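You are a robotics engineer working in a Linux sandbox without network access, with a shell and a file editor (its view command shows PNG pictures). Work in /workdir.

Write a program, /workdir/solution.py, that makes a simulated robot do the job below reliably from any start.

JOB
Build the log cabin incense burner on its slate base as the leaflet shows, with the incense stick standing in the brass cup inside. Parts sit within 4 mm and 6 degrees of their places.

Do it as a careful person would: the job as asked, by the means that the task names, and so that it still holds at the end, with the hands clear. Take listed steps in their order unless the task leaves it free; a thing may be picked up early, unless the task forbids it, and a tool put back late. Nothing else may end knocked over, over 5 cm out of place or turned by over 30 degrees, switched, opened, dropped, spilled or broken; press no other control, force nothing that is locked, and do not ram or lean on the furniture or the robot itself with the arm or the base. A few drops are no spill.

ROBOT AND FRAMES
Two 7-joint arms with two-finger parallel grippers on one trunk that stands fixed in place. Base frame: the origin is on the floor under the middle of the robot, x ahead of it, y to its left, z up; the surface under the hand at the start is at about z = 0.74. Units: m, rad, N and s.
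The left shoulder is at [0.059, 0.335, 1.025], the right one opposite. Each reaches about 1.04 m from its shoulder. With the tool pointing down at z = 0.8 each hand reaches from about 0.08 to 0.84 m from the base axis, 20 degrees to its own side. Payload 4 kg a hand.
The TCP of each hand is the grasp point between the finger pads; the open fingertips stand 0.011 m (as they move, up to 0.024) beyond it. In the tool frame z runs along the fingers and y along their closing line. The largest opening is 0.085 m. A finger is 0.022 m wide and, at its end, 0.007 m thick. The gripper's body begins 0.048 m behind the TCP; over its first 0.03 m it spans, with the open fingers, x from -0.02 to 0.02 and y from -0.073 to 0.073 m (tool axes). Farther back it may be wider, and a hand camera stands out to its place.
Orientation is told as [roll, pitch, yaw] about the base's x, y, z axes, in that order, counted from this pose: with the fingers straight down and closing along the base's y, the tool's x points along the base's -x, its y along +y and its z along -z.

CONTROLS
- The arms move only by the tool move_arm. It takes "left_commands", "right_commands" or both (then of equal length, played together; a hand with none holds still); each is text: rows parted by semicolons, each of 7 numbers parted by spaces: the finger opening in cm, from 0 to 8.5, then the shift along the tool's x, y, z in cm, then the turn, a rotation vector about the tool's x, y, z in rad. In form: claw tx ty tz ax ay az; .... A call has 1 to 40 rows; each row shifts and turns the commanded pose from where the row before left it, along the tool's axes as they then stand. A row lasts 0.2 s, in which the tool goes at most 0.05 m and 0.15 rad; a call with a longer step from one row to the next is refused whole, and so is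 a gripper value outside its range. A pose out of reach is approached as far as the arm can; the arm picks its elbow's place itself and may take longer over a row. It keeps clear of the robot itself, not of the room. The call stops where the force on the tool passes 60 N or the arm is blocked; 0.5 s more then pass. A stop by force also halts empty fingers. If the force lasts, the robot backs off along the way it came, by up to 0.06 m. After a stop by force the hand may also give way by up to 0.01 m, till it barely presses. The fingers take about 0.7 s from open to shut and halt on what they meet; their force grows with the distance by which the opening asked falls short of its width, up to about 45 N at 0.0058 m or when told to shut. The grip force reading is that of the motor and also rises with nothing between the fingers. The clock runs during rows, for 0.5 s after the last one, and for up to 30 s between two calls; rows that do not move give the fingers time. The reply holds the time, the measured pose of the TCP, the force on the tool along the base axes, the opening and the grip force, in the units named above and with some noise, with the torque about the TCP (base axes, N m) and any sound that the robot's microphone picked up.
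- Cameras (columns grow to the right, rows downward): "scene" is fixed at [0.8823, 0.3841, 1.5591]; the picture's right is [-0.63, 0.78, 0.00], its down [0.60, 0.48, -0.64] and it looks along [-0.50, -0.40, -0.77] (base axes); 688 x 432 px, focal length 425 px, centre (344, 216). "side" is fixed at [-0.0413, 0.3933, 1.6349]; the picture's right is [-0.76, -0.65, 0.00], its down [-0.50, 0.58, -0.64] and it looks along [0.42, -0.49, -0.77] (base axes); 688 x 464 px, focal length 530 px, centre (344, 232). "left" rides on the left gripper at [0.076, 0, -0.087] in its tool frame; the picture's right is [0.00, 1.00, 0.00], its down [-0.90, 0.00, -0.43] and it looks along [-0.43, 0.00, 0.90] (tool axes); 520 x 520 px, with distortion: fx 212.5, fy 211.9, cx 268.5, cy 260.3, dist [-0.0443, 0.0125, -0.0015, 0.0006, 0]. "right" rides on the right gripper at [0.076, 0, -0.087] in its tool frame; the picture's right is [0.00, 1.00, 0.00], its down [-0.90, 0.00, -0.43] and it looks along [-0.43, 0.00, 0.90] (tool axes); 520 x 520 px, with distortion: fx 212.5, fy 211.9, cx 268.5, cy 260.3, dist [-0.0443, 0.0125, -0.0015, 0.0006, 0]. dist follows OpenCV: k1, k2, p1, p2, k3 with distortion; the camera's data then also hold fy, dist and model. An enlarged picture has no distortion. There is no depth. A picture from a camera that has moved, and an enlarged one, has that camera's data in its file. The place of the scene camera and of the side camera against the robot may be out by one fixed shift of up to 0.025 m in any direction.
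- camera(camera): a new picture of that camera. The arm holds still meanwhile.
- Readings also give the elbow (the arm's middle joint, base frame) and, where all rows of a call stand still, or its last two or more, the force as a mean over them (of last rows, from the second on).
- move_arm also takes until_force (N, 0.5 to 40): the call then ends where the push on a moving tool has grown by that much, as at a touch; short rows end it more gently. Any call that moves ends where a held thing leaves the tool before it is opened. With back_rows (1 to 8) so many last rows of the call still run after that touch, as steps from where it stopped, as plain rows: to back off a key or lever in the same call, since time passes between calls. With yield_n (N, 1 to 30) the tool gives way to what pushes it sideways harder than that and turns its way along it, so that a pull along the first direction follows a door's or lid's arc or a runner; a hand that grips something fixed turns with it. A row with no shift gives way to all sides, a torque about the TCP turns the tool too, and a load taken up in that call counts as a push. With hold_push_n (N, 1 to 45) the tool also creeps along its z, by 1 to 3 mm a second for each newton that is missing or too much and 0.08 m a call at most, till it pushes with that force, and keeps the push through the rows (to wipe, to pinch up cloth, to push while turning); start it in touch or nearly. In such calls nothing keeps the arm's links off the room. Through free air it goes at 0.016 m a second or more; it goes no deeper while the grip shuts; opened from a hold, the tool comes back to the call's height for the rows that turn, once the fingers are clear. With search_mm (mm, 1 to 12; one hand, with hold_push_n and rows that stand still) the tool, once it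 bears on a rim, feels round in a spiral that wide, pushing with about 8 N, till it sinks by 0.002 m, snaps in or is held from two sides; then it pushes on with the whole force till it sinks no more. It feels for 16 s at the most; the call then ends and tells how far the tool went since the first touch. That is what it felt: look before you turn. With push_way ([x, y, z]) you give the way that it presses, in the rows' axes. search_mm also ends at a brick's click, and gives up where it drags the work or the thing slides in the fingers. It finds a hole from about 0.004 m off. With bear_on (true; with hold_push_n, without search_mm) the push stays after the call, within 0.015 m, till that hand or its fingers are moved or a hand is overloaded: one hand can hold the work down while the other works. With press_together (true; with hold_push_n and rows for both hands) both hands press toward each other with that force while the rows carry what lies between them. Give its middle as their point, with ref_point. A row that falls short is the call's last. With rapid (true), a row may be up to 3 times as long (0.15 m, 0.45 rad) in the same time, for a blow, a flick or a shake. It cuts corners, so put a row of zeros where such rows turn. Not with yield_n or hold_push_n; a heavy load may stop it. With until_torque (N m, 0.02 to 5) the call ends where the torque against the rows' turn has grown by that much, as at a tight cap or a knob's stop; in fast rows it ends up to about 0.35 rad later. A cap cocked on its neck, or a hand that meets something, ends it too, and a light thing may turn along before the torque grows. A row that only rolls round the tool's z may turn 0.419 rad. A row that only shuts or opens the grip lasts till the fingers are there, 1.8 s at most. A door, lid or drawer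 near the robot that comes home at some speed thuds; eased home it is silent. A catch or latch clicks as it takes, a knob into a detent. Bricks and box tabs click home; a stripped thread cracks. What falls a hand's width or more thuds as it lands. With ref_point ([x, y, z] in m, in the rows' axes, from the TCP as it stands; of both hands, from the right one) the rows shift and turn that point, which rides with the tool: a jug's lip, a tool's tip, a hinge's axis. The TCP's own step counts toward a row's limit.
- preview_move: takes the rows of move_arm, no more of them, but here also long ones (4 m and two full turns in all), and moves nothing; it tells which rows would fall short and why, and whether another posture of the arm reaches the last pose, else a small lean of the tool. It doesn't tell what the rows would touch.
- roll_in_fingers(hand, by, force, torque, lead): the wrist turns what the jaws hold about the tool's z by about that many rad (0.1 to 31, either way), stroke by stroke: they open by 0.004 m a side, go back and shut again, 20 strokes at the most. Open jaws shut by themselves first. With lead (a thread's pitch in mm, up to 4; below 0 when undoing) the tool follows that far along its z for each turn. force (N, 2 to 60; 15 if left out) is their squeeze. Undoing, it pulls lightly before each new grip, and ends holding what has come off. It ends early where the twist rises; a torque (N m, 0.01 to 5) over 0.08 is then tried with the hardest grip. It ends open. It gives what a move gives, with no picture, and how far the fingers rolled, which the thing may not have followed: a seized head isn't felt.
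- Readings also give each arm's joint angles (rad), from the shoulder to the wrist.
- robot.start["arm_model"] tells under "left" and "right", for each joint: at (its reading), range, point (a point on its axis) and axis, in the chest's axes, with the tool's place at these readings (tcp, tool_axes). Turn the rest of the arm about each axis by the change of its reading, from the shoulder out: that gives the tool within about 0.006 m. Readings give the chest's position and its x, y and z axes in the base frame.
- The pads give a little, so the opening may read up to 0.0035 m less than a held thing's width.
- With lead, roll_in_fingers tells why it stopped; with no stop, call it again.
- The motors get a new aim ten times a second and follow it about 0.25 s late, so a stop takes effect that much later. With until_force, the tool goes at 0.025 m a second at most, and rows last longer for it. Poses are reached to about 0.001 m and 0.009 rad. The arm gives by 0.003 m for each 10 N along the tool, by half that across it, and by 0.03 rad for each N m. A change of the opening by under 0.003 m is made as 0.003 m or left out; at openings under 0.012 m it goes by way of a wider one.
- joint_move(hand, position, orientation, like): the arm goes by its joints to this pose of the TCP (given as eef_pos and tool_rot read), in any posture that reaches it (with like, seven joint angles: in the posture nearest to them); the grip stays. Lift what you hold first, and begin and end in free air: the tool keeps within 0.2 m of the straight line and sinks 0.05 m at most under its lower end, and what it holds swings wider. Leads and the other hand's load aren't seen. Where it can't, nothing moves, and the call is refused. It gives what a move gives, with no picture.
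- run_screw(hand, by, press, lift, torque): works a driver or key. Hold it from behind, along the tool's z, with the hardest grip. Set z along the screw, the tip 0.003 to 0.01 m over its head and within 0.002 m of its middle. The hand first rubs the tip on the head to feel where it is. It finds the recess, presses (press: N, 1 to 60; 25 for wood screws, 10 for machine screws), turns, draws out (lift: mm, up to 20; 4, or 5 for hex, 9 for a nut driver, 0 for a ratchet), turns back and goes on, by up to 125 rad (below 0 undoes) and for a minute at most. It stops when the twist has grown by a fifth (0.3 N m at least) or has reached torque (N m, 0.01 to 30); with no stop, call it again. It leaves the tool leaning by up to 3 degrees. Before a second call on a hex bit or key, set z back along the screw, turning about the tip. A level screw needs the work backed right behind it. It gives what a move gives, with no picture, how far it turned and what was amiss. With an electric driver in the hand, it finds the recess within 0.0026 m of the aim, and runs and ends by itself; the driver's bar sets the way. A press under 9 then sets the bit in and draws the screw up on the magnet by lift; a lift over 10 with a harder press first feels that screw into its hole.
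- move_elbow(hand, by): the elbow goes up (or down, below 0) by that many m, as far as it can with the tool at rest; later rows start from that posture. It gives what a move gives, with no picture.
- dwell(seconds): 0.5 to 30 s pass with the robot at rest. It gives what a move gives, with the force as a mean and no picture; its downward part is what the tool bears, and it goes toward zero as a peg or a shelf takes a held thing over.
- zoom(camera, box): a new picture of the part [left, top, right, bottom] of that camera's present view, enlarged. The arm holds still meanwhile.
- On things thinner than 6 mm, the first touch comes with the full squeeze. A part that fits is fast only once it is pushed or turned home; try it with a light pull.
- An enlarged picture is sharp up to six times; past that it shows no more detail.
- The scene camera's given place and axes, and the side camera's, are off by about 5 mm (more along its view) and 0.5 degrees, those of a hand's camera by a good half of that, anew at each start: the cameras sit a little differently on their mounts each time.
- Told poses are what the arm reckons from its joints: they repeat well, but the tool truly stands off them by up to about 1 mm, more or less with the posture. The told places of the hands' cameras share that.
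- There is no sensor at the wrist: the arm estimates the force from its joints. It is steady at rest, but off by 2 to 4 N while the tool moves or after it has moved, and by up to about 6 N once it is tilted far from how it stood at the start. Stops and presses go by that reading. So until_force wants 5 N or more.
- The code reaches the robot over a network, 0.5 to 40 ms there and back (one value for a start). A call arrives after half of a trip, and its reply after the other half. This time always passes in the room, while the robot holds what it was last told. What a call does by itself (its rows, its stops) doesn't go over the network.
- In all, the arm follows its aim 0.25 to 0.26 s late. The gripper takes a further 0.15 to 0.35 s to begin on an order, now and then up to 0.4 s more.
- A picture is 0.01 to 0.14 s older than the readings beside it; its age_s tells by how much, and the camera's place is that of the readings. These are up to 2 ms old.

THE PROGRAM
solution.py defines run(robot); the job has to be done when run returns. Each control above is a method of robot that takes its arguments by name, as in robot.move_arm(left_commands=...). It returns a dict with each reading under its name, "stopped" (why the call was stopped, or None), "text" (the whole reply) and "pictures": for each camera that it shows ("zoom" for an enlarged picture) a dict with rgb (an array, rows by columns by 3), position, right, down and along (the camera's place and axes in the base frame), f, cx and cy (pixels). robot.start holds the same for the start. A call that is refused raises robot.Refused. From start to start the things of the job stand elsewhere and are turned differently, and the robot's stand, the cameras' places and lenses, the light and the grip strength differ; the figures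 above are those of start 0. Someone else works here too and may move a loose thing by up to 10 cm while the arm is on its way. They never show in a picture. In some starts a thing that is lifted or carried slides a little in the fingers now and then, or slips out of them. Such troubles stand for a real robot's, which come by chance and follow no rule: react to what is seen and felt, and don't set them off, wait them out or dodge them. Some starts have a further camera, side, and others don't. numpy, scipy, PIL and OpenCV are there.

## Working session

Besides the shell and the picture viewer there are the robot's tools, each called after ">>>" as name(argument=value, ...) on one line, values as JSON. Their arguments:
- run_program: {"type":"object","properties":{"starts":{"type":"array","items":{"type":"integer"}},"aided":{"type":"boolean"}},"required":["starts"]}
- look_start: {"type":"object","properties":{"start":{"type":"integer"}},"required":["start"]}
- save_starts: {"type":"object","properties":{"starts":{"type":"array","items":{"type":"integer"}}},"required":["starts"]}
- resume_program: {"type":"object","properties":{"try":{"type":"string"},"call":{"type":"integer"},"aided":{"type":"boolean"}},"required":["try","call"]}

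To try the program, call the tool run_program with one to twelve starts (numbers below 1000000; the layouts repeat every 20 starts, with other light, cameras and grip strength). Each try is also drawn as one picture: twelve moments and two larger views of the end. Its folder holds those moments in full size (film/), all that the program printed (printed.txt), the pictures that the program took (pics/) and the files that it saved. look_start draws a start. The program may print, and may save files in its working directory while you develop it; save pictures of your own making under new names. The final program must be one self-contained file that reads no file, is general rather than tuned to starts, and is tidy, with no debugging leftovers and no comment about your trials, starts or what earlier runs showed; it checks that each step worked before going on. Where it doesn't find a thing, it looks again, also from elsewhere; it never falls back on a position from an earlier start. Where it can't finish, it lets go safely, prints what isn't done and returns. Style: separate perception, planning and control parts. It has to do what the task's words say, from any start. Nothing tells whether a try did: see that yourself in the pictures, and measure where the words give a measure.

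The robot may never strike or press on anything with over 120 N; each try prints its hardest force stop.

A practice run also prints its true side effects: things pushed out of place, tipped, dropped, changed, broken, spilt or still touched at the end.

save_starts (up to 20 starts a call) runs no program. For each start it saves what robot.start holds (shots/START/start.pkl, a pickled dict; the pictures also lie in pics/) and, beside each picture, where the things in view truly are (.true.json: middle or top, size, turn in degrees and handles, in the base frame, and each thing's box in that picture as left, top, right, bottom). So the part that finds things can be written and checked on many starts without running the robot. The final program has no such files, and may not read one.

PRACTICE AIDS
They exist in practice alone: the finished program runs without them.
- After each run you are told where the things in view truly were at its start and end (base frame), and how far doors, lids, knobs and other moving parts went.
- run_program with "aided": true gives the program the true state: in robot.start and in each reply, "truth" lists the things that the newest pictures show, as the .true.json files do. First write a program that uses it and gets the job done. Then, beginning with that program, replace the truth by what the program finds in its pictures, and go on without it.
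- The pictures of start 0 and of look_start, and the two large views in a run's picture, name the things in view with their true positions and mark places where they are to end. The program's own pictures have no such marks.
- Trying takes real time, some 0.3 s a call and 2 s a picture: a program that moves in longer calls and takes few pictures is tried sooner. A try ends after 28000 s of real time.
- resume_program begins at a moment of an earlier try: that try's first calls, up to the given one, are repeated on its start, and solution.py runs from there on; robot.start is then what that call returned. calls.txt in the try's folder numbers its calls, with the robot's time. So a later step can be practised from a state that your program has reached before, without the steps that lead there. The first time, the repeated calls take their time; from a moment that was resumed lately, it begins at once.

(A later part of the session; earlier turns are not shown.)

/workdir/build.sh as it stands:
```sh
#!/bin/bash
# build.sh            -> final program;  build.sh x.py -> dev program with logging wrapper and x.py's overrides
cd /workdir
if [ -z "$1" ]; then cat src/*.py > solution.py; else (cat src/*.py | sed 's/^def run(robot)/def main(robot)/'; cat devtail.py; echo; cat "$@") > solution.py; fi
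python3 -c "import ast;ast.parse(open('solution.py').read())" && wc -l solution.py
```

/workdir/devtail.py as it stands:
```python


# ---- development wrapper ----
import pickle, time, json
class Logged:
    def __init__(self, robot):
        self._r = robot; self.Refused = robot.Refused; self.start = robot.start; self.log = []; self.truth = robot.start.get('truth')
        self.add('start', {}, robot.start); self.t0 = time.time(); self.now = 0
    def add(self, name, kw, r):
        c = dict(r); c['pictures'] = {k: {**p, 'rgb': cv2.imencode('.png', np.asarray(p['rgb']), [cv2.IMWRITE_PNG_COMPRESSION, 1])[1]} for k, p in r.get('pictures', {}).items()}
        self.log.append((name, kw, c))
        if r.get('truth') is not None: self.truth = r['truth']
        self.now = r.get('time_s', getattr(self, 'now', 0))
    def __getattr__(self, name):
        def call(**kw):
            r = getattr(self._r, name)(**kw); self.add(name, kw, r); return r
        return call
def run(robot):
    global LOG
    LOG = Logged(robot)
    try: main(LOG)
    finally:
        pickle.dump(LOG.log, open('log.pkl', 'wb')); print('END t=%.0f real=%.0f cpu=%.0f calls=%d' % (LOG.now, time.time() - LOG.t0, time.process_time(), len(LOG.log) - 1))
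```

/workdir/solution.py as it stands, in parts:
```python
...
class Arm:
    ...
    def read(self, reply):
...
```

View /workdir/runs/036_start166/film.png

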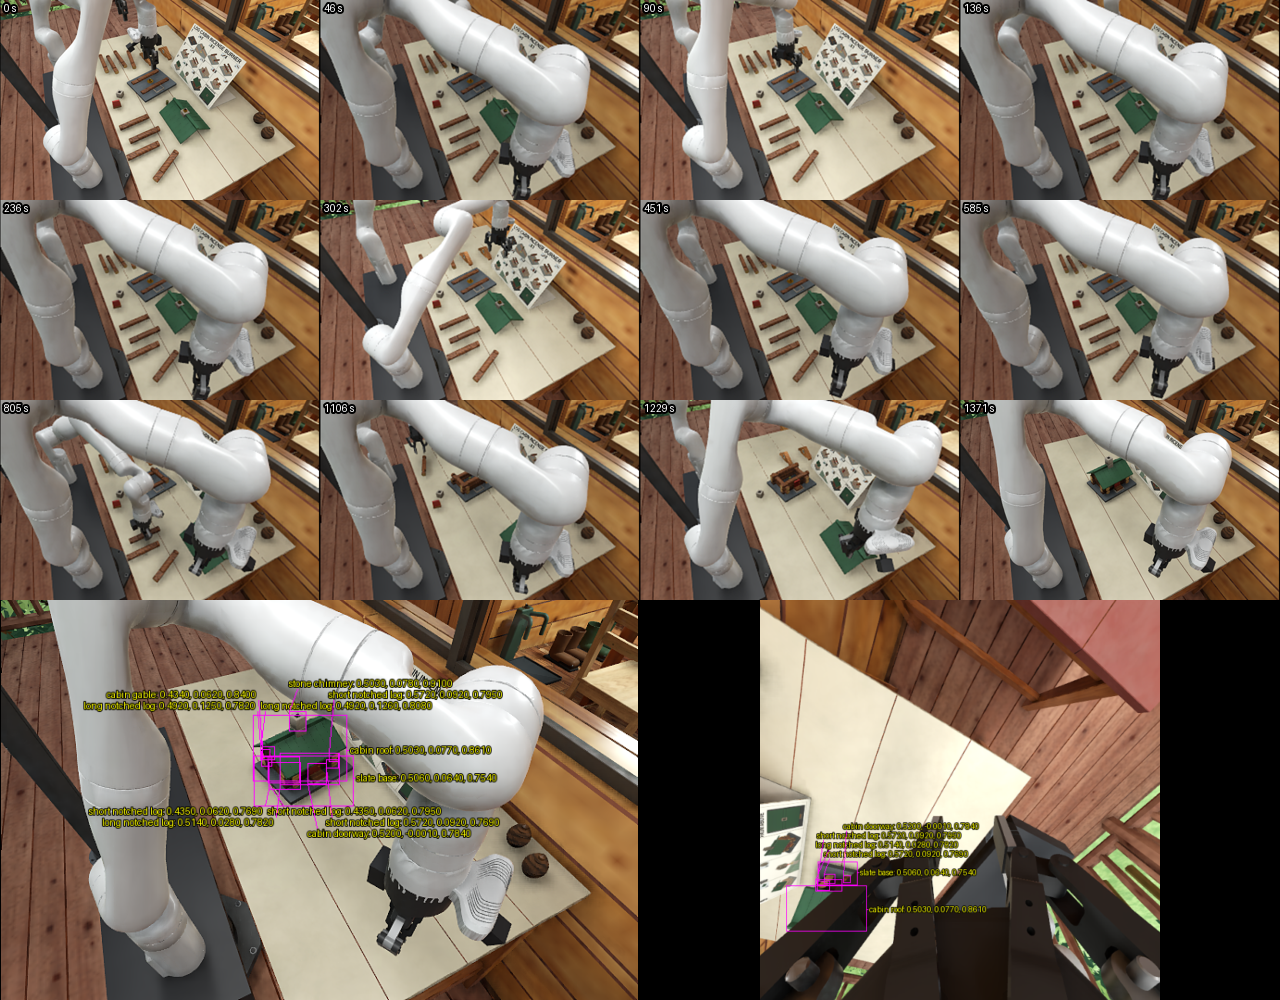

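```bash
cd /workdir && grep -v "   fit\|move .* True\|stray" runs/036_start166/trace.txt | cut -c1-200 | sed -n 1,75p
```

```text
 101.5 #6 search 1s slate base 0.96 [504 67 755] r0;
 131.2 #21 search 2s slate base 0.96 [506 68 754] r0;
 152.8 #33 search 1s leaflet 0.88 [790 -38 877] r0;
 152.8 #33 search 7s gable 0.97 [715 307 771] r0; gable 0.92 [571 310 771] r0; roof 0.95 [547 -196 786] r0; short log 0.90 [294 -320 752] r0; short log 0.93 [358 -424 753] r0; short log 0.93 [332 -249
 152.8 #33 REVIEW [380 0] 0.55
 175.9 #41 reviewed 2s built 0 missing ['incense stick']
 175.9 #41 REVIEW [380 260] 0.55
 186.2 #49    MOVED long log 0.86 [292 384 753] r0;
 186.2 #49    MOVED long log 0.67 [342 349 753] r0;
 200.3 #55    explain long log 0.97 [342 348 754] r0;
 200.3 #55 INSPECT 10s True long log 0.97 [342 348 754] r0; TRUE None
 221.6 #61    explain long log 0.92 [292 384 753] r0;
 221.6 #61 INSPECT 11s True long log 0.92 [292 384 753] r0; TRUE None
 221.6 #61 reviewed 33s built 0 missing ['incense stick']
 221.6 #61 REVIEW [380 -260] 0.55
 244.9 #70 reviewed 2s built 0 missing ['incense stick']
 244.9 #70 REVIEW [380 500] 0.55
 257.6 #79    MOVED long log 0.92 [292 384 753] r0;
 270.6 #85    explain long log 0.92 [292 384 753] r0;
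 270.6 #85 INSPECT 12s True long log 0.92 [292 384 753] r0; TRUE None
 270.6 #85 reviewed 19s built 0 missing ['incense stick']
 270.6 #85 REVIEW [380 -500] 0.55
 293.1 #94 reviewed 2s built 0 missing ['incense stick']
 293.1 #94 REVIEW [620 0] 0.55
 304.0 #102 reviewed 2s built 0 missing ['incense stick']
 304.0 #102 REVIEW [620 260] 0.55
 319.7 #111    MOVED long log 0.89 [475 345 754] r0;
 333.3 #117    explain long log 0.96 [475 344 753] r0;
 333.3 #117 INSPECT 12s True long log 0.96 [475 344 753] r0; TRUE None
 333.3 #117 reviewed 19s built 0 missing ['incense stick']
 333.3 #117 REVIEW [620 -260] 0.55
 358.9 #126 reviewed 2s built 0 missing ['incense stick']
 358.9 #126 REVIEW [620 500] 0.55
 373.5 #135    MOVED long log 0.96 [475 344 753] r0;
 385.3 #141    explain long log 0.96 [475 344 753] r0;
 385.3 #141 INSPECT 13s True long log 0.96 [475 344 753] r0; TRUE None
 385.3 #141 reviewed 19s built 0 missing ['incense stick']
 385.3 #141 REVIEW [620 -500] 0.55
 411.6 #150 reviewed 1s built 0 missing ['incense stick']
 411.6 #150 REVIEW [380 0] 0.4
 422.8 #158 reviewed 2s built 0 missing ['incense stick']
 422.8 #158 REVIEW [380 260] 0.4
 438.2 #167    MOVED long log 0.97 [342 348 754] r0;
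 438.2 #167    MOVED long log 0.92 [292 384 753] r0;
 452.9 #173    explain long log 0.97 [342 348 754] r0;
 452.9 #173 INSPECT 11s True long log 0.97 [342 348 754] r0; TRUE None
 474.5 #179    explain long log 0.91 [292 384 754] r0;
 474.5 #179 INSPECT 14s True long log 0.91 [292 384 754] r0; TRUE None
 474.5 #179 reviewed 37s built 0 missing ['incense stick']
 474.5 #179 REVIEW [380 -260] 0.4
 499.9 #188 reviewed 2s built 0 missing ['incense stick']
 499.9 #188 REVIEW [380 500] 0.4
 512.9 #197    MOVED long log 0.91 [292 384 754] r0;
 526.1 #203    explain long log 0.92 [292 384 754] r0;
 526.1 #203 INSPECT 13s True long log 0.92 [292 384 754] r0; TRUE None
 526.1 #203 reviewed 19s built 0 missing ['incense stick']
 526.1 #203 REVIEW [380 -500] 0.4
 549.6 #212 reviewed 2s built 0 missing ['incense stick']
 549.6 #212 REVIEW [620 0] 0.4
 560.4 #220 reviewed 2s built 0 missing ['incense stick']
 560.4 #220 REVIEW [620 260] 0.4
 576.1 #229    MOVED long log 0.96 [475 344 753] r0;
 589.2 #235    explain long log 0.95 [475 344 753] r0;
 589.2 #235 INSPECT 12s True long log 0.95 [475 344 753] r0; TRUE None
 589.2 #235 reviewed 19s built 0 missing ['incense stick']
 589.2 #235 REVIEW [620 -260] 0.4
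 613.8 #244 reviewed 2s built 0 missing ['incense stick']
 613.8 #244 REVIEW [620 500] 0.4
 627.4 #253    MOVED long log 0.95 [475 344 753] r0;
 639.0 #259    explain long log 0.96 [475 345 753] r0;
 639.0 #259 INSPECT 11s True long log 0.96 [475 345 753] r0; TRUE None
 639.0 #259 reviewed 16s built 0 missing ['incense stick']
 639.0 #259 REVIEW [620 -500] 0.4
 661.4 #268 reviewed 2s built 0 missing ['incense stick']
 661.4 #268 MOVE ROOF for incense stick
```

```bash
cd /workdir && ./build.sh x_trace.py
```

```text
2323 solution.py
```

>>> run_program(starts=[180,181,182,183,184,185,186,187,188,189,190,191])

```text
start 180: the program ran to its end; ended at 495 s after 324 calls; force stops 0; side effects: none; picture: runs/037_start180/film.png
truly, at the start (base frame, m): slate base middle [0.531, -0.054, 0.754], turned -95.0 degrees; incense stick middle [0.321, -0.001, 0.755], turned 43.0 degrees; short notched log middle [0.254, -0.284, 0.753], turned -74.0 degrees; long notched log middle [0.272, 0.312, 0.753], turned -79.0 degrees; short notched log middle [0.376, -0.32, 0.753], turned 35.0 degrees; long notched log middle [0.35, 0.298, 0.753], turned -84.0 degrees; short notched log middle [0.468, -0.514, 0.753], turned 17.0 degrees; long notched log middle [0.414, 0.238, 0.753], turned -91.0 degrees; short notched log middle [0.319, -0.121, 0.753], turned -2.0 degrees; long notched log middle [0.463, 0.228, 0.753], turned -93.0 degrees; cabin gable middle [0.535, 0.234, 0.772], turned -85.0 degrees; cabin gable middle [0.614, 0.242, 0.772], turned -103.0 degrees; cabin doorway middle [0.359, 0.109, 0.768], turned 119.0 degrees; cabin roof middle [0.572, -0.286, 0.786], turned -178.0 degrees; stone chimney middle [0.249, 0.051, 0.757], turned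 133.0 degrees; log cabin leaflet middle [0.799, -0.04, 0.873], turned -90.0 degrees
truly, at the end (base frame, m): slate base middle [0.531, -0.054, 0.754], turned -95.0 degrees; incense stick middle [0.544, -0.056, 0.774], turned 60.0 degrees; short notched log middle [0.55, 0.015, 0.795], turned -4.0 degrees; long notched log middle [0.594, -0.059, 0.808], turned -94.0 degrees; short notched log middle [0.539, -0.125, 0.795], turned -4.0 degrees; long notched log middle [0.495, -0.051, 0.808], turned -94.0 degrees; short notched log middle [0.55, 0.015, 0.769], turned -4.0 degrees; long notched log middle [0.495, -0.051, 0.782], turned -94.0 degrees; short notched log middle [0.539, -0.125, 0.769], turned -5.0 degrees; long notched log middle [0.595, -0.059, 0.782], turned -95.0 degrees; cabin gable middle [0.55, 0.015, 0.84], turned 176.0 degrees; cabin gable middle [0.538, -0.125, 0.84], turned 175.0 degrees; cabin doorway middle [0.464, -0.049, 0.784], turned -94.0 degrees; cabin roof middle [0.544, -0.055, 0.861], turned -95.0 degrees; stone chimney middle [0.544, -0.055, 0.91], turned 85.0 degrees
the short log is not where it was; looking again
the cabin is built
END t=495 real=1020 cpu=95 calls=324

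start 181: the program ran to its end; ended at 507 s after 335 calls; force stops 0; side effects: none; picture: runs/037_start181/film.png
truly, at the start (base frame, m): slate base middle [0.594, 0.006, 0.754], turned -170.0 degrees; incense stick middle [0.675, -0.229, 0.755], turned -107.0 degrees; short notched log middle [0.511, -0.192, 0.753], turned -5.0 degrees; long notched log middle [0.426, 0.318, 0.753], turned -101.0 degrees; short notched log middle [0.39, -0.229, 0.753], turned 94.0 degrees; long notched log middle [0.492, 0.28, 0.753], turned -90.0 degrees; short notched log middle [0.53, -0.297, 0.753], turned 44.0 degrees; long notched log middle [0.55, 0.388, 0.753], turned -82.0 degrees; short notched log middle [0.497, -0.505, 0.753], turned 170.0 degrees; long notched log middle [0.63, 0.272, 0.753], turned -91.0 degrees; cabin gable middle [0.698, 0.235, 0.772], turned -97.0 degrees; cabin gable middle [0.82, 0.309, 0.772], turned -35.0 degrees; cabin doorway middle [0.56, 0.173, 0.768], turned -67.0 degrees; cabin roof middle [0.732, -0.381, 0.786], turned -107.0 degrees; stone chimney middle [0.418, -0.013, 0.757], turned -110.0 degrees
truly, at the end (base frame, m): slate base middle [0.594, 0.006, 0.754], turned -170.0 degrees; incense stick middle [0.597, -0.007, 0.774], turned -88.0 degrees; short notched log middle [0.527, -0.019, 0.795], turned -80.0 degrees; long notched log middle [0.605, -0.057, 0.808], turned -170.0 degrees; short notched log middle [0.666, 0.005, 0.795], turned 100.0 degrees; long notched log middle [0.588, 0.042, 0.782], turned -170.0 degrees; short notched log middle [0.666, 0.005, 0.769], turned 100.0 degrees; long notched log middle [0.605, -0.057, 0.782], turned -170.0 degrees; short notched log middle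 [0.528, -0.019, 0.769], turned -80.0 degrees; long notched log middle [0.588, 0.042, 0.808], turned 10.0 degrees; cabin gable middle [0.528, -0.02, 0.84], turned -80.0 degrees; cabin gable middle [0.666, 0.005, 0.84], turned -80.0 degrees; cabin doorway middle [0.583, 0.071, 0.784], turned -170.0 degrees; cabin roof middle [0.596, -0.007, 0.861], turned -170.0 degrees; stone chimney middle [0.596, -0.007, 0.91], turned -170.0 degrees
the chimney slipped out of the fingers; looking again
the cabin is built
END t=507 real=1088 cpu=98 calls=335

start 182: the program ran to its end; ended at 650 s after 373 calls; force stops 0; side effects: none; picture: runs/037_start182/film.png
truly, at the start (base frame, m): slate base middle [0.502, 0.068, 0.754], turned 114.0 degrees; incense stick middle [0.566, -0.104, 0.755], turned 27.0 degrees; short notched log middle [0.35, -0.152, 0.753], turned 9.0 degrees; long notched log middle [0.275, 0.296, 0.753], turned -100.0 degrees; short notched log middle [0.313, -0.227, 0.753], turned -1.0 degrees; long notched log middle [0.338, 0.351, 0.753], turned -94.0 degrees; short notched log middle [0.34, -0.27, 0.753], turned 0.0 degrees; long notched log middle [0.399, 0.356, 0.753], turned -93.0 degrees; short notched log middle [0.303, -0.438, 0.753], turned 78.0 degrees; long notched log middle [0.46, 0.357, 0.753], turned -84.0 degrees; cabin gable middle [0.521, 0.347, 0.772], turned -89.0 degrees; cabin gable middle [0.581, 0.431, 0.772], turned -93.0 degrees; cabin doorway middle [0.271, 0.116, 0.768], turned -101.0 degrees; cabin roof middle [0.556, -0.284, 0.786], turned -103.0 degrees; stone chimney middle [0.315, -0.046, 0.757], turned -165.0 degrees
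truly, at the end (base frame, m): slate base middle [0.502, 0.068, 0.754], turned 114.0 degrees; incense stick middle [0.491, 0.062, 0.774], turned 49.0 degrees; short notched log middle [0.519, -0.001, 0.769], turned 24.0 degrees; long notched log middle [0.444, 0.042, 0.782], turned -66.0 degrees; short notched log middle [0.461, 0.126, 0.795], turned -156.0 degrees; long notched log middle [0.445, 0.041, 0.808], turned 114.0 degrees; short notched log middle [0.519, -0.001, 0.795], turned 24.0 degrees; long notched log middle [0.536, 0.083, 0.782], turned 114.0 degrees; short notched log middle [0.461, 0.126, 0.769], turned 24.0 degrees; long notched log middle [0.536, 0.083, 0.808], turned -65.0 degrees; cabin gable middle [0.52, -0.002, 0.84], turned -156.0 degrees; cabin gable middle [0.461, 0.126, 0.84], turned -156.0 degrees; cabin doorway middle [0.563, 0.095, 0.784], turned 115.0 degrees; cabin roof middle [0.491, 0.061, 0.861], turned -65.0 degrees; stone chimney middle [0.491, 0.062, 0.91], turned -155.0 degrees
the short log slipped out of the fingers; looking again
the cabin is built
END t=650 real=1298 cpu=132 calls=373

start 183: the program ran to its end; ended at 505 s after 323 calls; force stops 0; side effects: none; picture: runs/037_start183/film.png
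truly, at the start (base frame, m): slate base middle [0.549, -0.084, 0.754], turned -98.0 degrees; incense stick middle [0.361, -0.149, 0.755], turned -35.0 degrees; short notched log middle [0.407, -0.507, 0.753], turned 99.0 degrees; long notched log middle [0.354, 0.155, 0.753], turned -87.0 degrees; short notched log middle [0.418, -0.286, 0.753], turned -7.0 degrees; long notched log middle [0.428, 0.172, 0.753], turned -92.0 degrees; short notched log middle [0.436, -0.37, 0.753], turned -11.0 degrees; long notched log middle [0.52, 0.228, 0.753], turned -88.0 degrees; short notched log middle [0.528, -0.541, 0.753], turned 150.0 degrees; long notched log middle [0.566, 0.23, 0.753], turned -90.0 degrees; cabin gable middle [0.806, 0.252, 0.772], turned 93.0 degrees; cabin gable middle [0.678, 0.229, 0.772], turned 160.0 degrees; cabin doorway middle [0.709, 0.055, 0.768], turned -54.0 degrees; cabin roof middle [0.64, -0.34, 0.786], turned -90.0 degrees; stone chimney middle [0.481, 0.079, 0.757], turned 170.0 degrees; log cabin leaflet middle [0.868, -0.077, 0.873], turned -86.0 degrees
truly, at the end (base frame, m): slate base middle [0.549, -0.084, 0.754], turned -98.0 degrees; incense stick middle [0.563, -0.086, 0.774], turned -4.0 degrees; short notched log middle [0.572, -0.017, 0.769], turned 172.0 degrees; long notched log middle [0.513, -0.08, 0.782], turned -98.0 degrees; short notched log middle [0.572, -0.017, 0.795], turned -8.0 degrees; long notched log middle [0.612, -0.092, 0.782], turned -98.0 degrees; short notched log middle [0.553, -0.155, 0.795], turned -8.0 degrees; long notched log middle [0.612, -0.093, 0.808], turned -98.0 degrees; short notched log middle [0.553, -0.156, 0.769], turned 172.0 degrees; long notched log middle [0.513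, -0.079, 0.808], turned -98.0 degrees; cabin gable middle [0.553, -0.155, 0.84], turned 172.0 degrees; cabin gable middle [0.572, -0.017, 0.84], turned 172.0 degrees; cabin doorway middle [0.483, -0.075, 0.784], turned -98.0 degrees; cabin roof middle [0.562, -0.086, 0.861], turned -98.0 degrees; stone chimney middle [0.562, -0.086, 0.91], turned 172.0 degrees
the long log is not where it was; looking again
the cabin is built
END t=505 real=1023 cpu=91 calls=323

start 184: the program ran to its end; ended at 504 s after 325 calls; force stops 0; side effects: none; picture: runs/037_start184/film.png
truly, at the start (base frame, m): slate base middle [0.538, 0.041, 0.754], turned -76.0 degrees; incense stick middle [0.305, -0.09, 0.755], turned -21.0 degrees; short notched log middle [0.415, -0.154, 0.753], turned 0.0 degrees; long notched log middle [0.289, 0.355, 0.753], turned -87.0 degrees; short notched log middle [0.387, -0.222, 0.753], turned -6.0 degrees; long notched log middle [0.429, 0.341, 0.753], turned -80.0 degrees; short notched log middle [0.403, -0.306, 0.753], turned -170.0 degrees; long notched log middle [0.353, 0.383, 0.753], turned 87.0 degrees; short notched log middle [0.452, -0.433, 0.753], turned -91.0 degrees; long notched log middle [0.714, 0.2, 0.753], turned 89.0 degrees; cabin gable middle [0.598, 0.269, 0.772], turned 79.0 degrees; cabin gable middle [0.605, 0.471, 0.772], turned -152.0 degrees; cabin doorway middle [0.375, -0.084, 0.768], turned 139.0 degrees; cabin roof middle [0.599, -0.264, 0.786], turned -90.0 degrees; stone chimney middle [0.361, -0.018, 0.757], turned 99.0 degrees
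truly, at the end (base frame, m): slate base middle [0.538, 0.041, 0.754], turned -76.0 degrees; incense stick middle [0.551, 0.044, 0.774], turned 19.0 degrees; short notched log middle [0.568, -0.025, 0.769], turned 14.0 degrees; long notched log middle [0.503, 0.032, 0.808], turned -76.0 degrees; short notched log middle [0.535, 0.111, 0.769], turned 13.0 degrees; long notched log middle [0.503, 0.032, 0.782], turned 104.0 degrees; short notched log middle [0.568, -0.024, 0.795], turned -166.0 degrees; long notched log middle [0.601, 0.055, 0.808], turned 104.0 degrees; short notched log middle [0.535, 0.112, 0.795], turned 13.0 degrees; long notched log middle [0.6, 0.055, 0.782], turned 104.0 degrees; cabin gable middle [0.568, -0.025, 0.84], turned 13.0 degrees; cabin gable middle [0.535, 0.112, 0.84], turned -166.0 degrees; cabin doorway middle [0.473, 0.025, 0.784], turned -77.0 degrees; cabin roof middle [0.552, 0.044, 0.861], turned -76.0 degrees; stone chimney middle [0.552, 0.044, 0.91], turned 103.0 degrees
the gable slipped out of the fingers; looking again
the cabin is built
END t=504 real=1013 cpu=83 calls=325

start 185: the program ran to its end; ended at 472 s after 305 calls; force stops 0; side effects: none; picture: runs/037_start185/film.png
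truly, at the start (base frame, m): slate base middle [0.538, -0.089, 0.754], turned -92.0 degrees; incense stick middle [0.299, 0.088, 0.755], turned 25.0 degrees; short notched log middle [0.334, -0.138, 0.753], turned 165.0 degrees; long notched log middle [0.291, 0.252, 0.753], turned -84.0 degrees; short notched log middle [0.329, -0.248, 0.753], turned -11.0 degrees; long notched log middle [0.342, 0.23, 0.753], turned -90.0 degrees; short notched log middle [0.272, -0.461, 0.753], turned -100.0 degrees; long notched log middle [0.41, 0.232, 0.753], turned -89.0 degrees; short notched log middle [0.38, -0.452, 0.753], turned 89.0 degrees; long notched log middle [0.462, 0.219, 0.753], turned -90.0 degrees; cabin gable middle [0.533, 0.267, 0.772], turned -93.0 degrees; cabin gable middle [0.604, 0.181, 0.772], turned 111.0 degrees; cabin doorway middle [0.235, 0.255, 0.768], turned 92.0 degrees; cabin roof middle [0.544, -0.361, 0.786], turned -100.0 degrees; stone chimney middle [0.382, -0.055, 0.757], turned -67.0 degrees; log cabin leaflet middle [0.787, 0.063, 0.873], turned -84.0 degrees
truly, at the end (base frame, m): slate base middle [0.538, -0.089, 0.754], turned -92.0 degrees; incense stick middle [0.552, -0.09, 0.774], turned 51.0 degrees; short notched log middle [0.554, -0.019, 0.769], turned 178.0 degrees; long notched log middle [0.503, -0.088, 0.808], turned -92.0 degrees; short notched log middle [0.549, -0.16, 0.769], turned -2.0 degrees; long notched log middle [0.603, -0.091, 0.808], turned -92.0 degrees; short notched log middle [0.55, -0.159, 0.795], turned 178.0 degrees; long notched log middle [0.602, -0.091, 0.782], turned -92.0 degrees; short notched log middle [0.555, -0.019, 0.795], turned 178.0 degrees; long notched log middle [0.502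, -0.088, 0.782], turned -92.0 degrees; cabin gable middle [0.555, -0.02, 0.84], turned 178.0 degrees; cabin gable middle [0.551, -0.16, 0.84], turned 178.0 degrees; cabin doorway middle [0.473, -0.087, 0.784], turned -92.0 degrees; cabin roof middle [0.553, -0.09, 0.861], turned -92.0 degrees; stone chimney middle [0.553, -0.089, 0.91], turned -92.0 degrees
the cabin is built
END t=472 real=1032 cpu=94 calls=305

start 186: the program ran to its end; ended at 481 s after 307 calls; force stops 0; side effects: none; picture: runs/037_start186/film.png
truly, at the start (base frame, m): slate base middle [0.506, 0.064, 0.754], turned 13.0 degrees; incense stick middle [0.519, -0.117, 0.755], turned -152.0 degrees; short notched log middle [0.357, -0.426, 0.753], turned -153.0 degrees; long notched log middle [0.293, 0.383, 0.753], turned -91.0 degrees; short notched log middle [0.312, -0.158, 0.753], turned 3.0 degrees; long notched log middle [0.343, 0.348, 0.753], turned -88.0 degrees; short notched log middle [0.332, -0.25, 0.753], turned 2.0 degrees; long notched log middle [0.409, 0.382, 0.753], turned -86.0 degrees; short notched log middle [0.296, -0.322, 0.753], turned 2.0 degrees; long notched log middle [0.476, 0.344, 0.753], turned -97.0 degrees; cabin gable middle [0.572, 0.309, 0.772], turned 96.0 degrees; cabin gable middle [0.717, 0.306, 0.772], turned 94.0 degrees; cabin doorway middle [0.267, -0.009, 0.768], turned 173.0 degrees; cabin roof middle [0.545, -0.252, 0.786], turned -87.0 degrees; stone chimney middle [0.306, 0.055, 0.757], turned -135.0 degrees; log cabin leaflet middle [0.791, -0.039, 0.873], turned -89.0 degrees
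truly, at the end (base frame, m): slate base middle [0.506, 0.064, 0.754], turned 13.0 degrees; incense stick middle [0.503, 0.077, 0.774], turned -128.0 degrees; short notched log middle [0.435, 0.061, 0.795], turned -78.0 degrees; long notched log middle [0.492, 0.125, 0.808], turned -168.0 degrees; short notched log middle [0.572, 0.092, 0.769], turned 103.0 degrees; long notched log middle [0.515, 0.028, 0.808], turned -168.0 degrees; long notched log middle [0.492, 0.125, 0.782], turned 13.0 degrees; short notched log middle [0.571, 0.091, 0.795], turned 103.0 degrees; long notched log middle [0.514, 0.028, 0.782], turned -167.0 degrees; cabin gable middle [0.435, 0.061, 0.84], turned -77.0 degrees; cabin gable middle [0.572, 0.091, 0.84], turned 103.0 degrees; cabin doorway middle [0.521, -0.002, 0.784], turned 13.0 degrees; cabin roof middle [0.504, 0.076, 0.861], turned 13.0 degrees; stone chimney middle [0.505, 0.076, 0.91], turned -167.0 degrees
the cabin is built
END t=481 real=1031 cpu=90 calls=307

start 187: the program ran to its end; ended at 459 s after 298 calls; force stops 0; side effects: none; picture: runs/037_start187/film.png
truly, at the start (base frame, m): slate base middle [0.557, -0.069, 0.754], turned 5.0 degrees; incense stick middle [0.313, 0.061, 0.755], turned -114.0 degrees; short notched log middle [0.362, -0.216, 0.753], turned -178.0 degrees; long notched log middle [0.322, 0.205, 0.753], turned -100.0 degrees; short notched log middle [0.432, -0.313, 0.753], turned 9.0 degrees; long notched log middle [0.389, 0.219, 0.753], turned -93.0 degrees; short notched log middle [0.44, -0.399, 0.753], turned 159.0 degrees; long notched log middle [0.458, 0.251, 0.753], turned -93.0 degrees; short notched log middle [0.399, -0.525, 0.753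], turned -125.0 degrees; long notched log middle [0.513, 0.226, 0.753], turned -91.0 degrees; cabin gable middle [0.656, 0.353, 0.772], turned 15.0 degrees; cabin gable middle [0.613, 0.221, 0.772], turned -125.0 degrees; cabin doorway middle [0.377, 0.022, 0.768], turned 70.0 degrees; cabin roof middle [0.649, -0.329, 0.786], turned -81.0 degrees; stone chimney middle [0.363, -0.14, 0.757], turned -147.0 degrees
truly, at the end (base frame, m): slate base middle [0.557, -0.069, 0.754], turned 5.0 degrees; incense stick middle [0.557, -0.056, 0.774], turned -97.0 degrees; short notched log middle [0.487, -0.061, 0.769], turned 95.0 degrees; long notched log middle [0.561, -0.105, 0.782], turned -175.0 degrees; short notched log middle [0.487, -0.062, 0.795], turned 95.0 degrees; long notched log middle [0.553, -0.005, 0.782], turned -175.0 degrees; short notched log middle [0.626, -0.049, 0.769], turned -85.0 degrees; long notched log middle [0.561, -0.105, 0.808], turned -175.0 degrees; short notched log middle [0.627, -0.05, 0.795], turned -85.0 degrees; long notched log middle [0.553, -0.006, 0.808], turned 5.0 degrees; cabin gable middle [0.487, -0.061, 0.84], turned -85.0 degrees; cabin gable middle [0.627, -0.049, 0.84], turned -85.0 degrees; cabin doorway middle [0.564, -0.135, 0.784], turned 5.0 degrees; cabin roof middle [0.557, -0.055, 0.861], turned -175.0 degrees; stone chimney middle [0.557, -0.056, 0.91], turned -175.0 degrees
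the cabin is built
END t=459 real=982 cpu=72 calls=298

start 188: the program ran to its end; ended at 598 s after 361 calls; force stops 0; side effects: none; picture: runs/037_start188/film.png
truly, at the start (base frame, m): slate base middle [0.664, -0.098, 0.754], turned -89.0 degrees; incense stick middle [0.369, 0.088, 0.755], turned -26.0 degrees; short notched log middle [0.44, -0.24, 0.753], turned 0.0 degrees; long notched log middle [0.359, 0.292, 0.753], turned -94.0 degrees; short notched log middle [0.384, -0.468, 0.753], turned -105.0 degrees; long notched log middle [0.427, 0.212, 0.753], turned -94.0 degrees; short notched log middle [0.462, -0.338, 0.753], turned -162.0 degrees; long notched log middle [0.421, -0.072, 0.753], turned -157.0 degrees; short notched log middle [0.522, -0.484, 0.753], turned 115.0 degrees; long notched log middle [0.584, 0.114, 0.753], turned 170.0 degrees; cabin gable middle [0.677, 0.264, 0.772], turned 23.0 degrees; cabin gable middle [0.737, 0.128, 0.772], turned -99.0 degrees; cabin doorway middle [0.433, 0.078, 0.768], turned -162.0 degrees; cabin roof middle [0.673, -0.361, 0.786], turned -87.0 degrees; stone chimney middle [0.436, -0.182, 0.757], turned -74.0 degrees
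truly, at the end (base frame, m): slate base middle [0.664, -0.098, 0.754], turned -89.0 degrees; incense stick middle [0.678, -0.098, 0.774], turned -87.0 degrees; short notched log middle [0.678, -0.168, 0.769], turned 1.0 degrees; long notched log middle [0.728, -0.097, 0.808], turned -90.0 degrees; short notched log middle [0.678, -0.168, 0.795], turned -179.0 degrees; long notched log middle [0.628, -0.098, 0.808], turned 91.0 degrees; short notched log middle [0.676, -0.028, 0.769], turned -179.0 degrees; long notched log middle [0.627, -0.098, 0.782], turned 91.0 degrees; short notched log middle [0.677, -0.028, 0.795], turned -179.0 degrees; long notched log middle [0.727, -0.097, 0.782], turned -89.0 degrees; cabin gable middle [0.677, -0.027, 0.84], turned 1.0 degrees; cabin gable middle [0.678, -0.167, 0.84], turned 0.0 degrees; cabin doorway middle [0.597, -0.099, 0.784], turned -90.0 degrees; cabin roof middle [0.678, -0.098, 0.861], turned -89.0 degrees; stone chimney middle [0.678, -0.098, 0.91], turned -89.0 degrees
the short log slipped out of the fingers; looking again
the cabin is built
END t=598 real=1223 cpu=134 calls=361

start 189: the program ran to its end; ended at 491 s after 327 calls; force stops 0; side effects: none; picture: runs/037_start189/film.png
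truly, at the start (base frame, m): slate base middle [0.519, -0.059, 0.754], turned 84.0 degrees; incense stick middle [0.381, -0.243, 0.755], turned 70.0 degrees; short notched log middle [0.494, -0.226, 0.753], turned -11.0 degrees; long notched log middle [0.334, 0.229, 0.753], turned -86.0 degrees; short notched log middle [0.398, -0.296, 0.753], turned 1.0 degrees; long notched log middle [0.39, 0.26, 0.753], turned -90.0 degrees; short notched log middle [0.435, -0.372, 0.753], turned -178.0 degrees; long notched log middle [0.693, 0.015, 0.753], turned 100.0 degrees; short notched log middle [0.455, -0.552, 0.753], turned 130.0 degrees; long notched log middle [0.494, 0.258, 0.753], turned -129.0 degrees; cabin gable middle [0.608, 0.156, 0.772], turned 90.0 degrees; cabin gable middle [0.704, 0.292, 0.772], turned -142.0 degrees; cabin doorway middle [0.308, 0.087, 0.768], turned 90.0 degrees; cabin roof middle [0.724, -0.401, 0.786], turned 21.0 degrees; stone chimney middle [0.318, -0.083, 0.757], turned 167.0 degrees
truly, at the end (base frame, m): slate base middle [0.519, -0.059, 0.754], turned 84.0 degrees; incense stick middle [0.506, -0.058, 0.774], turned 106.0 degrees; short notched log middle [0.513, 0.011, 0.769], turned -5.0 degrees; long notched log middle [0.457, -0.053, 0.782], turned -96.0 degrees; short notched log middle [0.513, 0.012, 0.795], turned -6.0 degrees; long notched log middle [0.556, -0.063, 0.782], turned -95.0 degrees; short notched log middle [0.5, -0.128, 0.795], turned 174.0 degrees; long notched log middle [0.457, -0.054, 0.808], turned 85.0 degrees; short notched log middle [0.499, -0.128, 0.769], turned 175.0 degrees; long notched log middle [0.556, -0.063, 0.808], turned -95.0 degrees; cabin gable middle [0.513, 0.011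, 0.84], turned -5.0 degrees; cabin gable middle [0.5, -0.128, 0.84], turned 175.0 degrees; cabin doorway middle [0.586, -0.066, 0.784], turned 84.0 degrees; cabin roof middle [0.506, -0.058, 0.861], turned 85.0 degrees; stone chimney middle [0.506, -0.058, 0.91], turned 175.0 degrees
the short log is not where it was; looking again
the cabin is built
END t=491 real=1027 cpu=109 calls=327

start 190: the program ran to its end; ended at 471 s after 306 calls; force stops 0; side effects: none; picture: runs/037_start190/film.png
truly, at the start (base frame, m): slate base middle [0.571, -0.05, 0.754], turned -90.0 degrees; incense stick middle [0.697, -0.18, 0.755], turned -158.0 degrees; short notched log middle [0.343, 0.016, 0.753], turned -80.0 degrees; long notched log middle [0.364, 0.276, 0.753], turned 88.0 degrees; short notched log middle [0.652, -0.265, 0.753], turned -155.0 degrees; long notched log middle [0.428, 0.355, 0.753], turned -97.0 degrees; short notched log middle [0.44, -0.292, 0.753], turned -35.0 degrees; long notched log middle [0.511, 0.195, 0.753], turned 86.0 degrees; short notched log middle [0.421, -0.481, 0.753], turned 128.0 degrees; long notched log middle [0.58, 0.239, 0.753], turned -96.0 degrees; cabin gable middle [0.67, 0.159, 0.772], turned 61.0 degrees; cabin gable middle [0.802, 0.316, 0.772], turned -5.0 degrees; cabin doorway middle [0.437, 0.16, 0.768], turned -139.0 degrees; cabin roof middle [0.688, -0.465, 0.786], turned -177.0 degrees; stone chimney middle [0.422, -0.115, 0.757], turned -32.0 degrees; log cabin leaflet middle [0.875, -0.084, 0.873], turned -93.0 degrees
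truly, at the end (base frame, m): slate base middle [0.571, -0.05, 0.754], turned -90.0 degrees; incense stick middle [0.585, -0.05, 0.774], turned -139.0 degrees; short notched log middle [0.585, 0.02, 0.769], turned 180.0 degrees; long notched log middle [0.535, -0.05, 0.808], turned 90.0 degrees; short notched log middle [0.585, -0.12, 0.769], turned -180.0 degrees; long notched log middle [0.635, -0.05, 0.808], turned -90.0 degrees; short notched log middle [0.585, 0.021, 0.795], turned 0.0 degrees; long notched log middle [0.535, -0.05, 0.782], turned 90.0 degrees; short notched log middle [0.585, -0.12, 0.795], turned 180.0 degrees; long notched log middle [0.635, -0.05, 0.782], turned -90.0 degrees; cabin gable middle [0.585, 0.019, 0.84], turned 0.0 degrees; cabin gable middle [0.584, -0.121, 0.84], turned 0.0 degrees; cabin doorway middle [0.506, -0.05, 0.784], turned -90.0 degrees; cabin roof middle [0.585, -0.05, 0.861], turned -91.0 degrees; stone chimney middle [0.585, -0.05, 0.91], turned 0.0 degrees
the cabin is built
END t=471 real=975 cpu=88 calls=306

start 191: the program ran to its end; ended at 459 s after 306 calls; force stops 0; side effects: none; picture: runs/037_start191/film.png
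truly, at the start (base frame, m): slate base middle [0.574, -0.066, 0.754], turned 87.0 degrees; incense stick middle [0.427, -0.117, 0.755], turned 24.0 degrees; short notched log middle [0.479, -0.227, 0.753], turned 10.0 degrees; long notched log middle [0.377, 0.226, 0.753], turned -92.0 degrees; short notched log middle [0.419, -0.294, 0.753], turned 7.0 degrees; long notched log middle [0.442, 0.253, 0.753], turned -96.0 degrees; short notched log middle [0.489, -0.403, 0.753], turned 2.0 degrees; long notched log middle [0.509, 0.239, 0.753], turned -97.0 degrees; short notched log middle [0.444, -0.48, 0.753], turned 171.0 degrees; long notched log middle [0.61, 0.2, 0.753], turned -86.0 degrees; cabin gable middle [0.704, 0.157, 0.772], turned 73.0 degrees; cabin gable middle [0.735, -0.015, 0.772], turned 66.0 degrees; cabin doorway middle [0.396, 0.014, 0.768], turned 34.0 degrees; cabin roof middle [0.706, -0.387, 0.786], turned 168.0 degrees; stone chimney middle [0.338, -0.064, 0.757], turned 105.0 degrees
truly, at the end (base frame, m): slate base middle [0.574, -0.066, 0.754], turned 87.0 degrees; incense stick middle [0.561, -0.065, 0.774], turned 50.0 degrees; short notched log middle [0.564, 0.006, 0.769], turned -3.0 degrees; long notched log middle [0.51, -0.062, 0.782], turned -93.0 degrees; short notched log middle [0.564, 0.006, 0.795], turned -3.0 degrees; long notched log middle [0.611, -0.067, 0.808], turned -93.0 degrees; short notched log middle [0.557, -0.134, 0.769], turned -3.0 degrees; long notched log middle [0.611, -0.066, 0.782], turned -93.0 degrees; short notched log middle [0.557, -0.134, 0.795], turned 177.0 degrees; long notched log middle [0.511, -0.062, 0.808], turned -93.0 degrees; cabin gable middle [0.564, 0.006, 0.84],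 turned -3.0 degrees; cabin gable middle [0.558, -0.134, 0.84], turned -3.0 degrees; cabin doorway middle [0.641, -0.068, 0.784], turned 87.0 degrees; cabin roof middle [0.561, -0.064, 0.861], turned -93.0 degrees; stone chimney middle [0.561, -0.064, 0.91], turned 88.0 degrees
the cabin is built
END t=459 real=991 cpu=88 calls=306
```

```bash
cd /workdir && ./build.sh && wc -l solution.py && diff -r src src_v9 && echo same && awk 'length>120' solution.py | head && python -c "import ast;ast.parse(open('solution.py').read());print('ok')" && grep -n "open(\|pickle\|trace\|imwrite" solution.py | head; cat chk.py; ls runs | tail -5
```

```text
2235 solution.py
2235 solution.py
same
ok
"""lines: start | base x y yaw | then parts as letter x y z yaw (mm, deg)"""
import sys,numpy as np
PL={'I':[(0,0,774,None)],'S':[(x,0,z,90) for x in(-70,70) for z in(769,795)],'L':[(0,y,z,0) for y in(-50,50) for z in(782,808)],
    'G':[(-70,0,840,90),(70,0,840,90)],'D':[(0,-80.7,784,0)],'R':[(0,0,861,0)],'C':[(0,0,910,0)]}
SYM={'S':180,'L':180,'G':180,'D':360,'R':180,'C':90}
for line in sys.stdin:
    if not line.strip(): continue
    name,b,*parts=line.split(','); bx,by,a=map(float,b.split()); c,s=np.cos(np.radians(a)),np.sin(np.radians(a)); R=np.array([[c,-s],[s,c]]); o=np.array([bx,by])+R@[0,13.7]
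    used=set(); worst=(0,''); wa=0
    for p in parts:
        k,*v=p.split(); x,y,z,yaw=map(float,v); l=R.T@(np.array([x,y])-o)
        d,i=min((np.linalg.norm([l[0]-q[0],l[1]-q[1],z-q[2]]),i) for i,q in enumerate(PL[k])); used.add((k,i)); worst=max(worst,(d,k))
        if k!='I': wa=max(wa,abs((yaw-a-PL[k][i][3]+SYM[k]/2)%SYM[k]-SYM[k]/2))
    print(name,'slots',len(used),'worst %.1f mm (%s)'%worst,'%.0f deg'%wa)
037_start188
037_start189
037_start190
037_start191
mock
```

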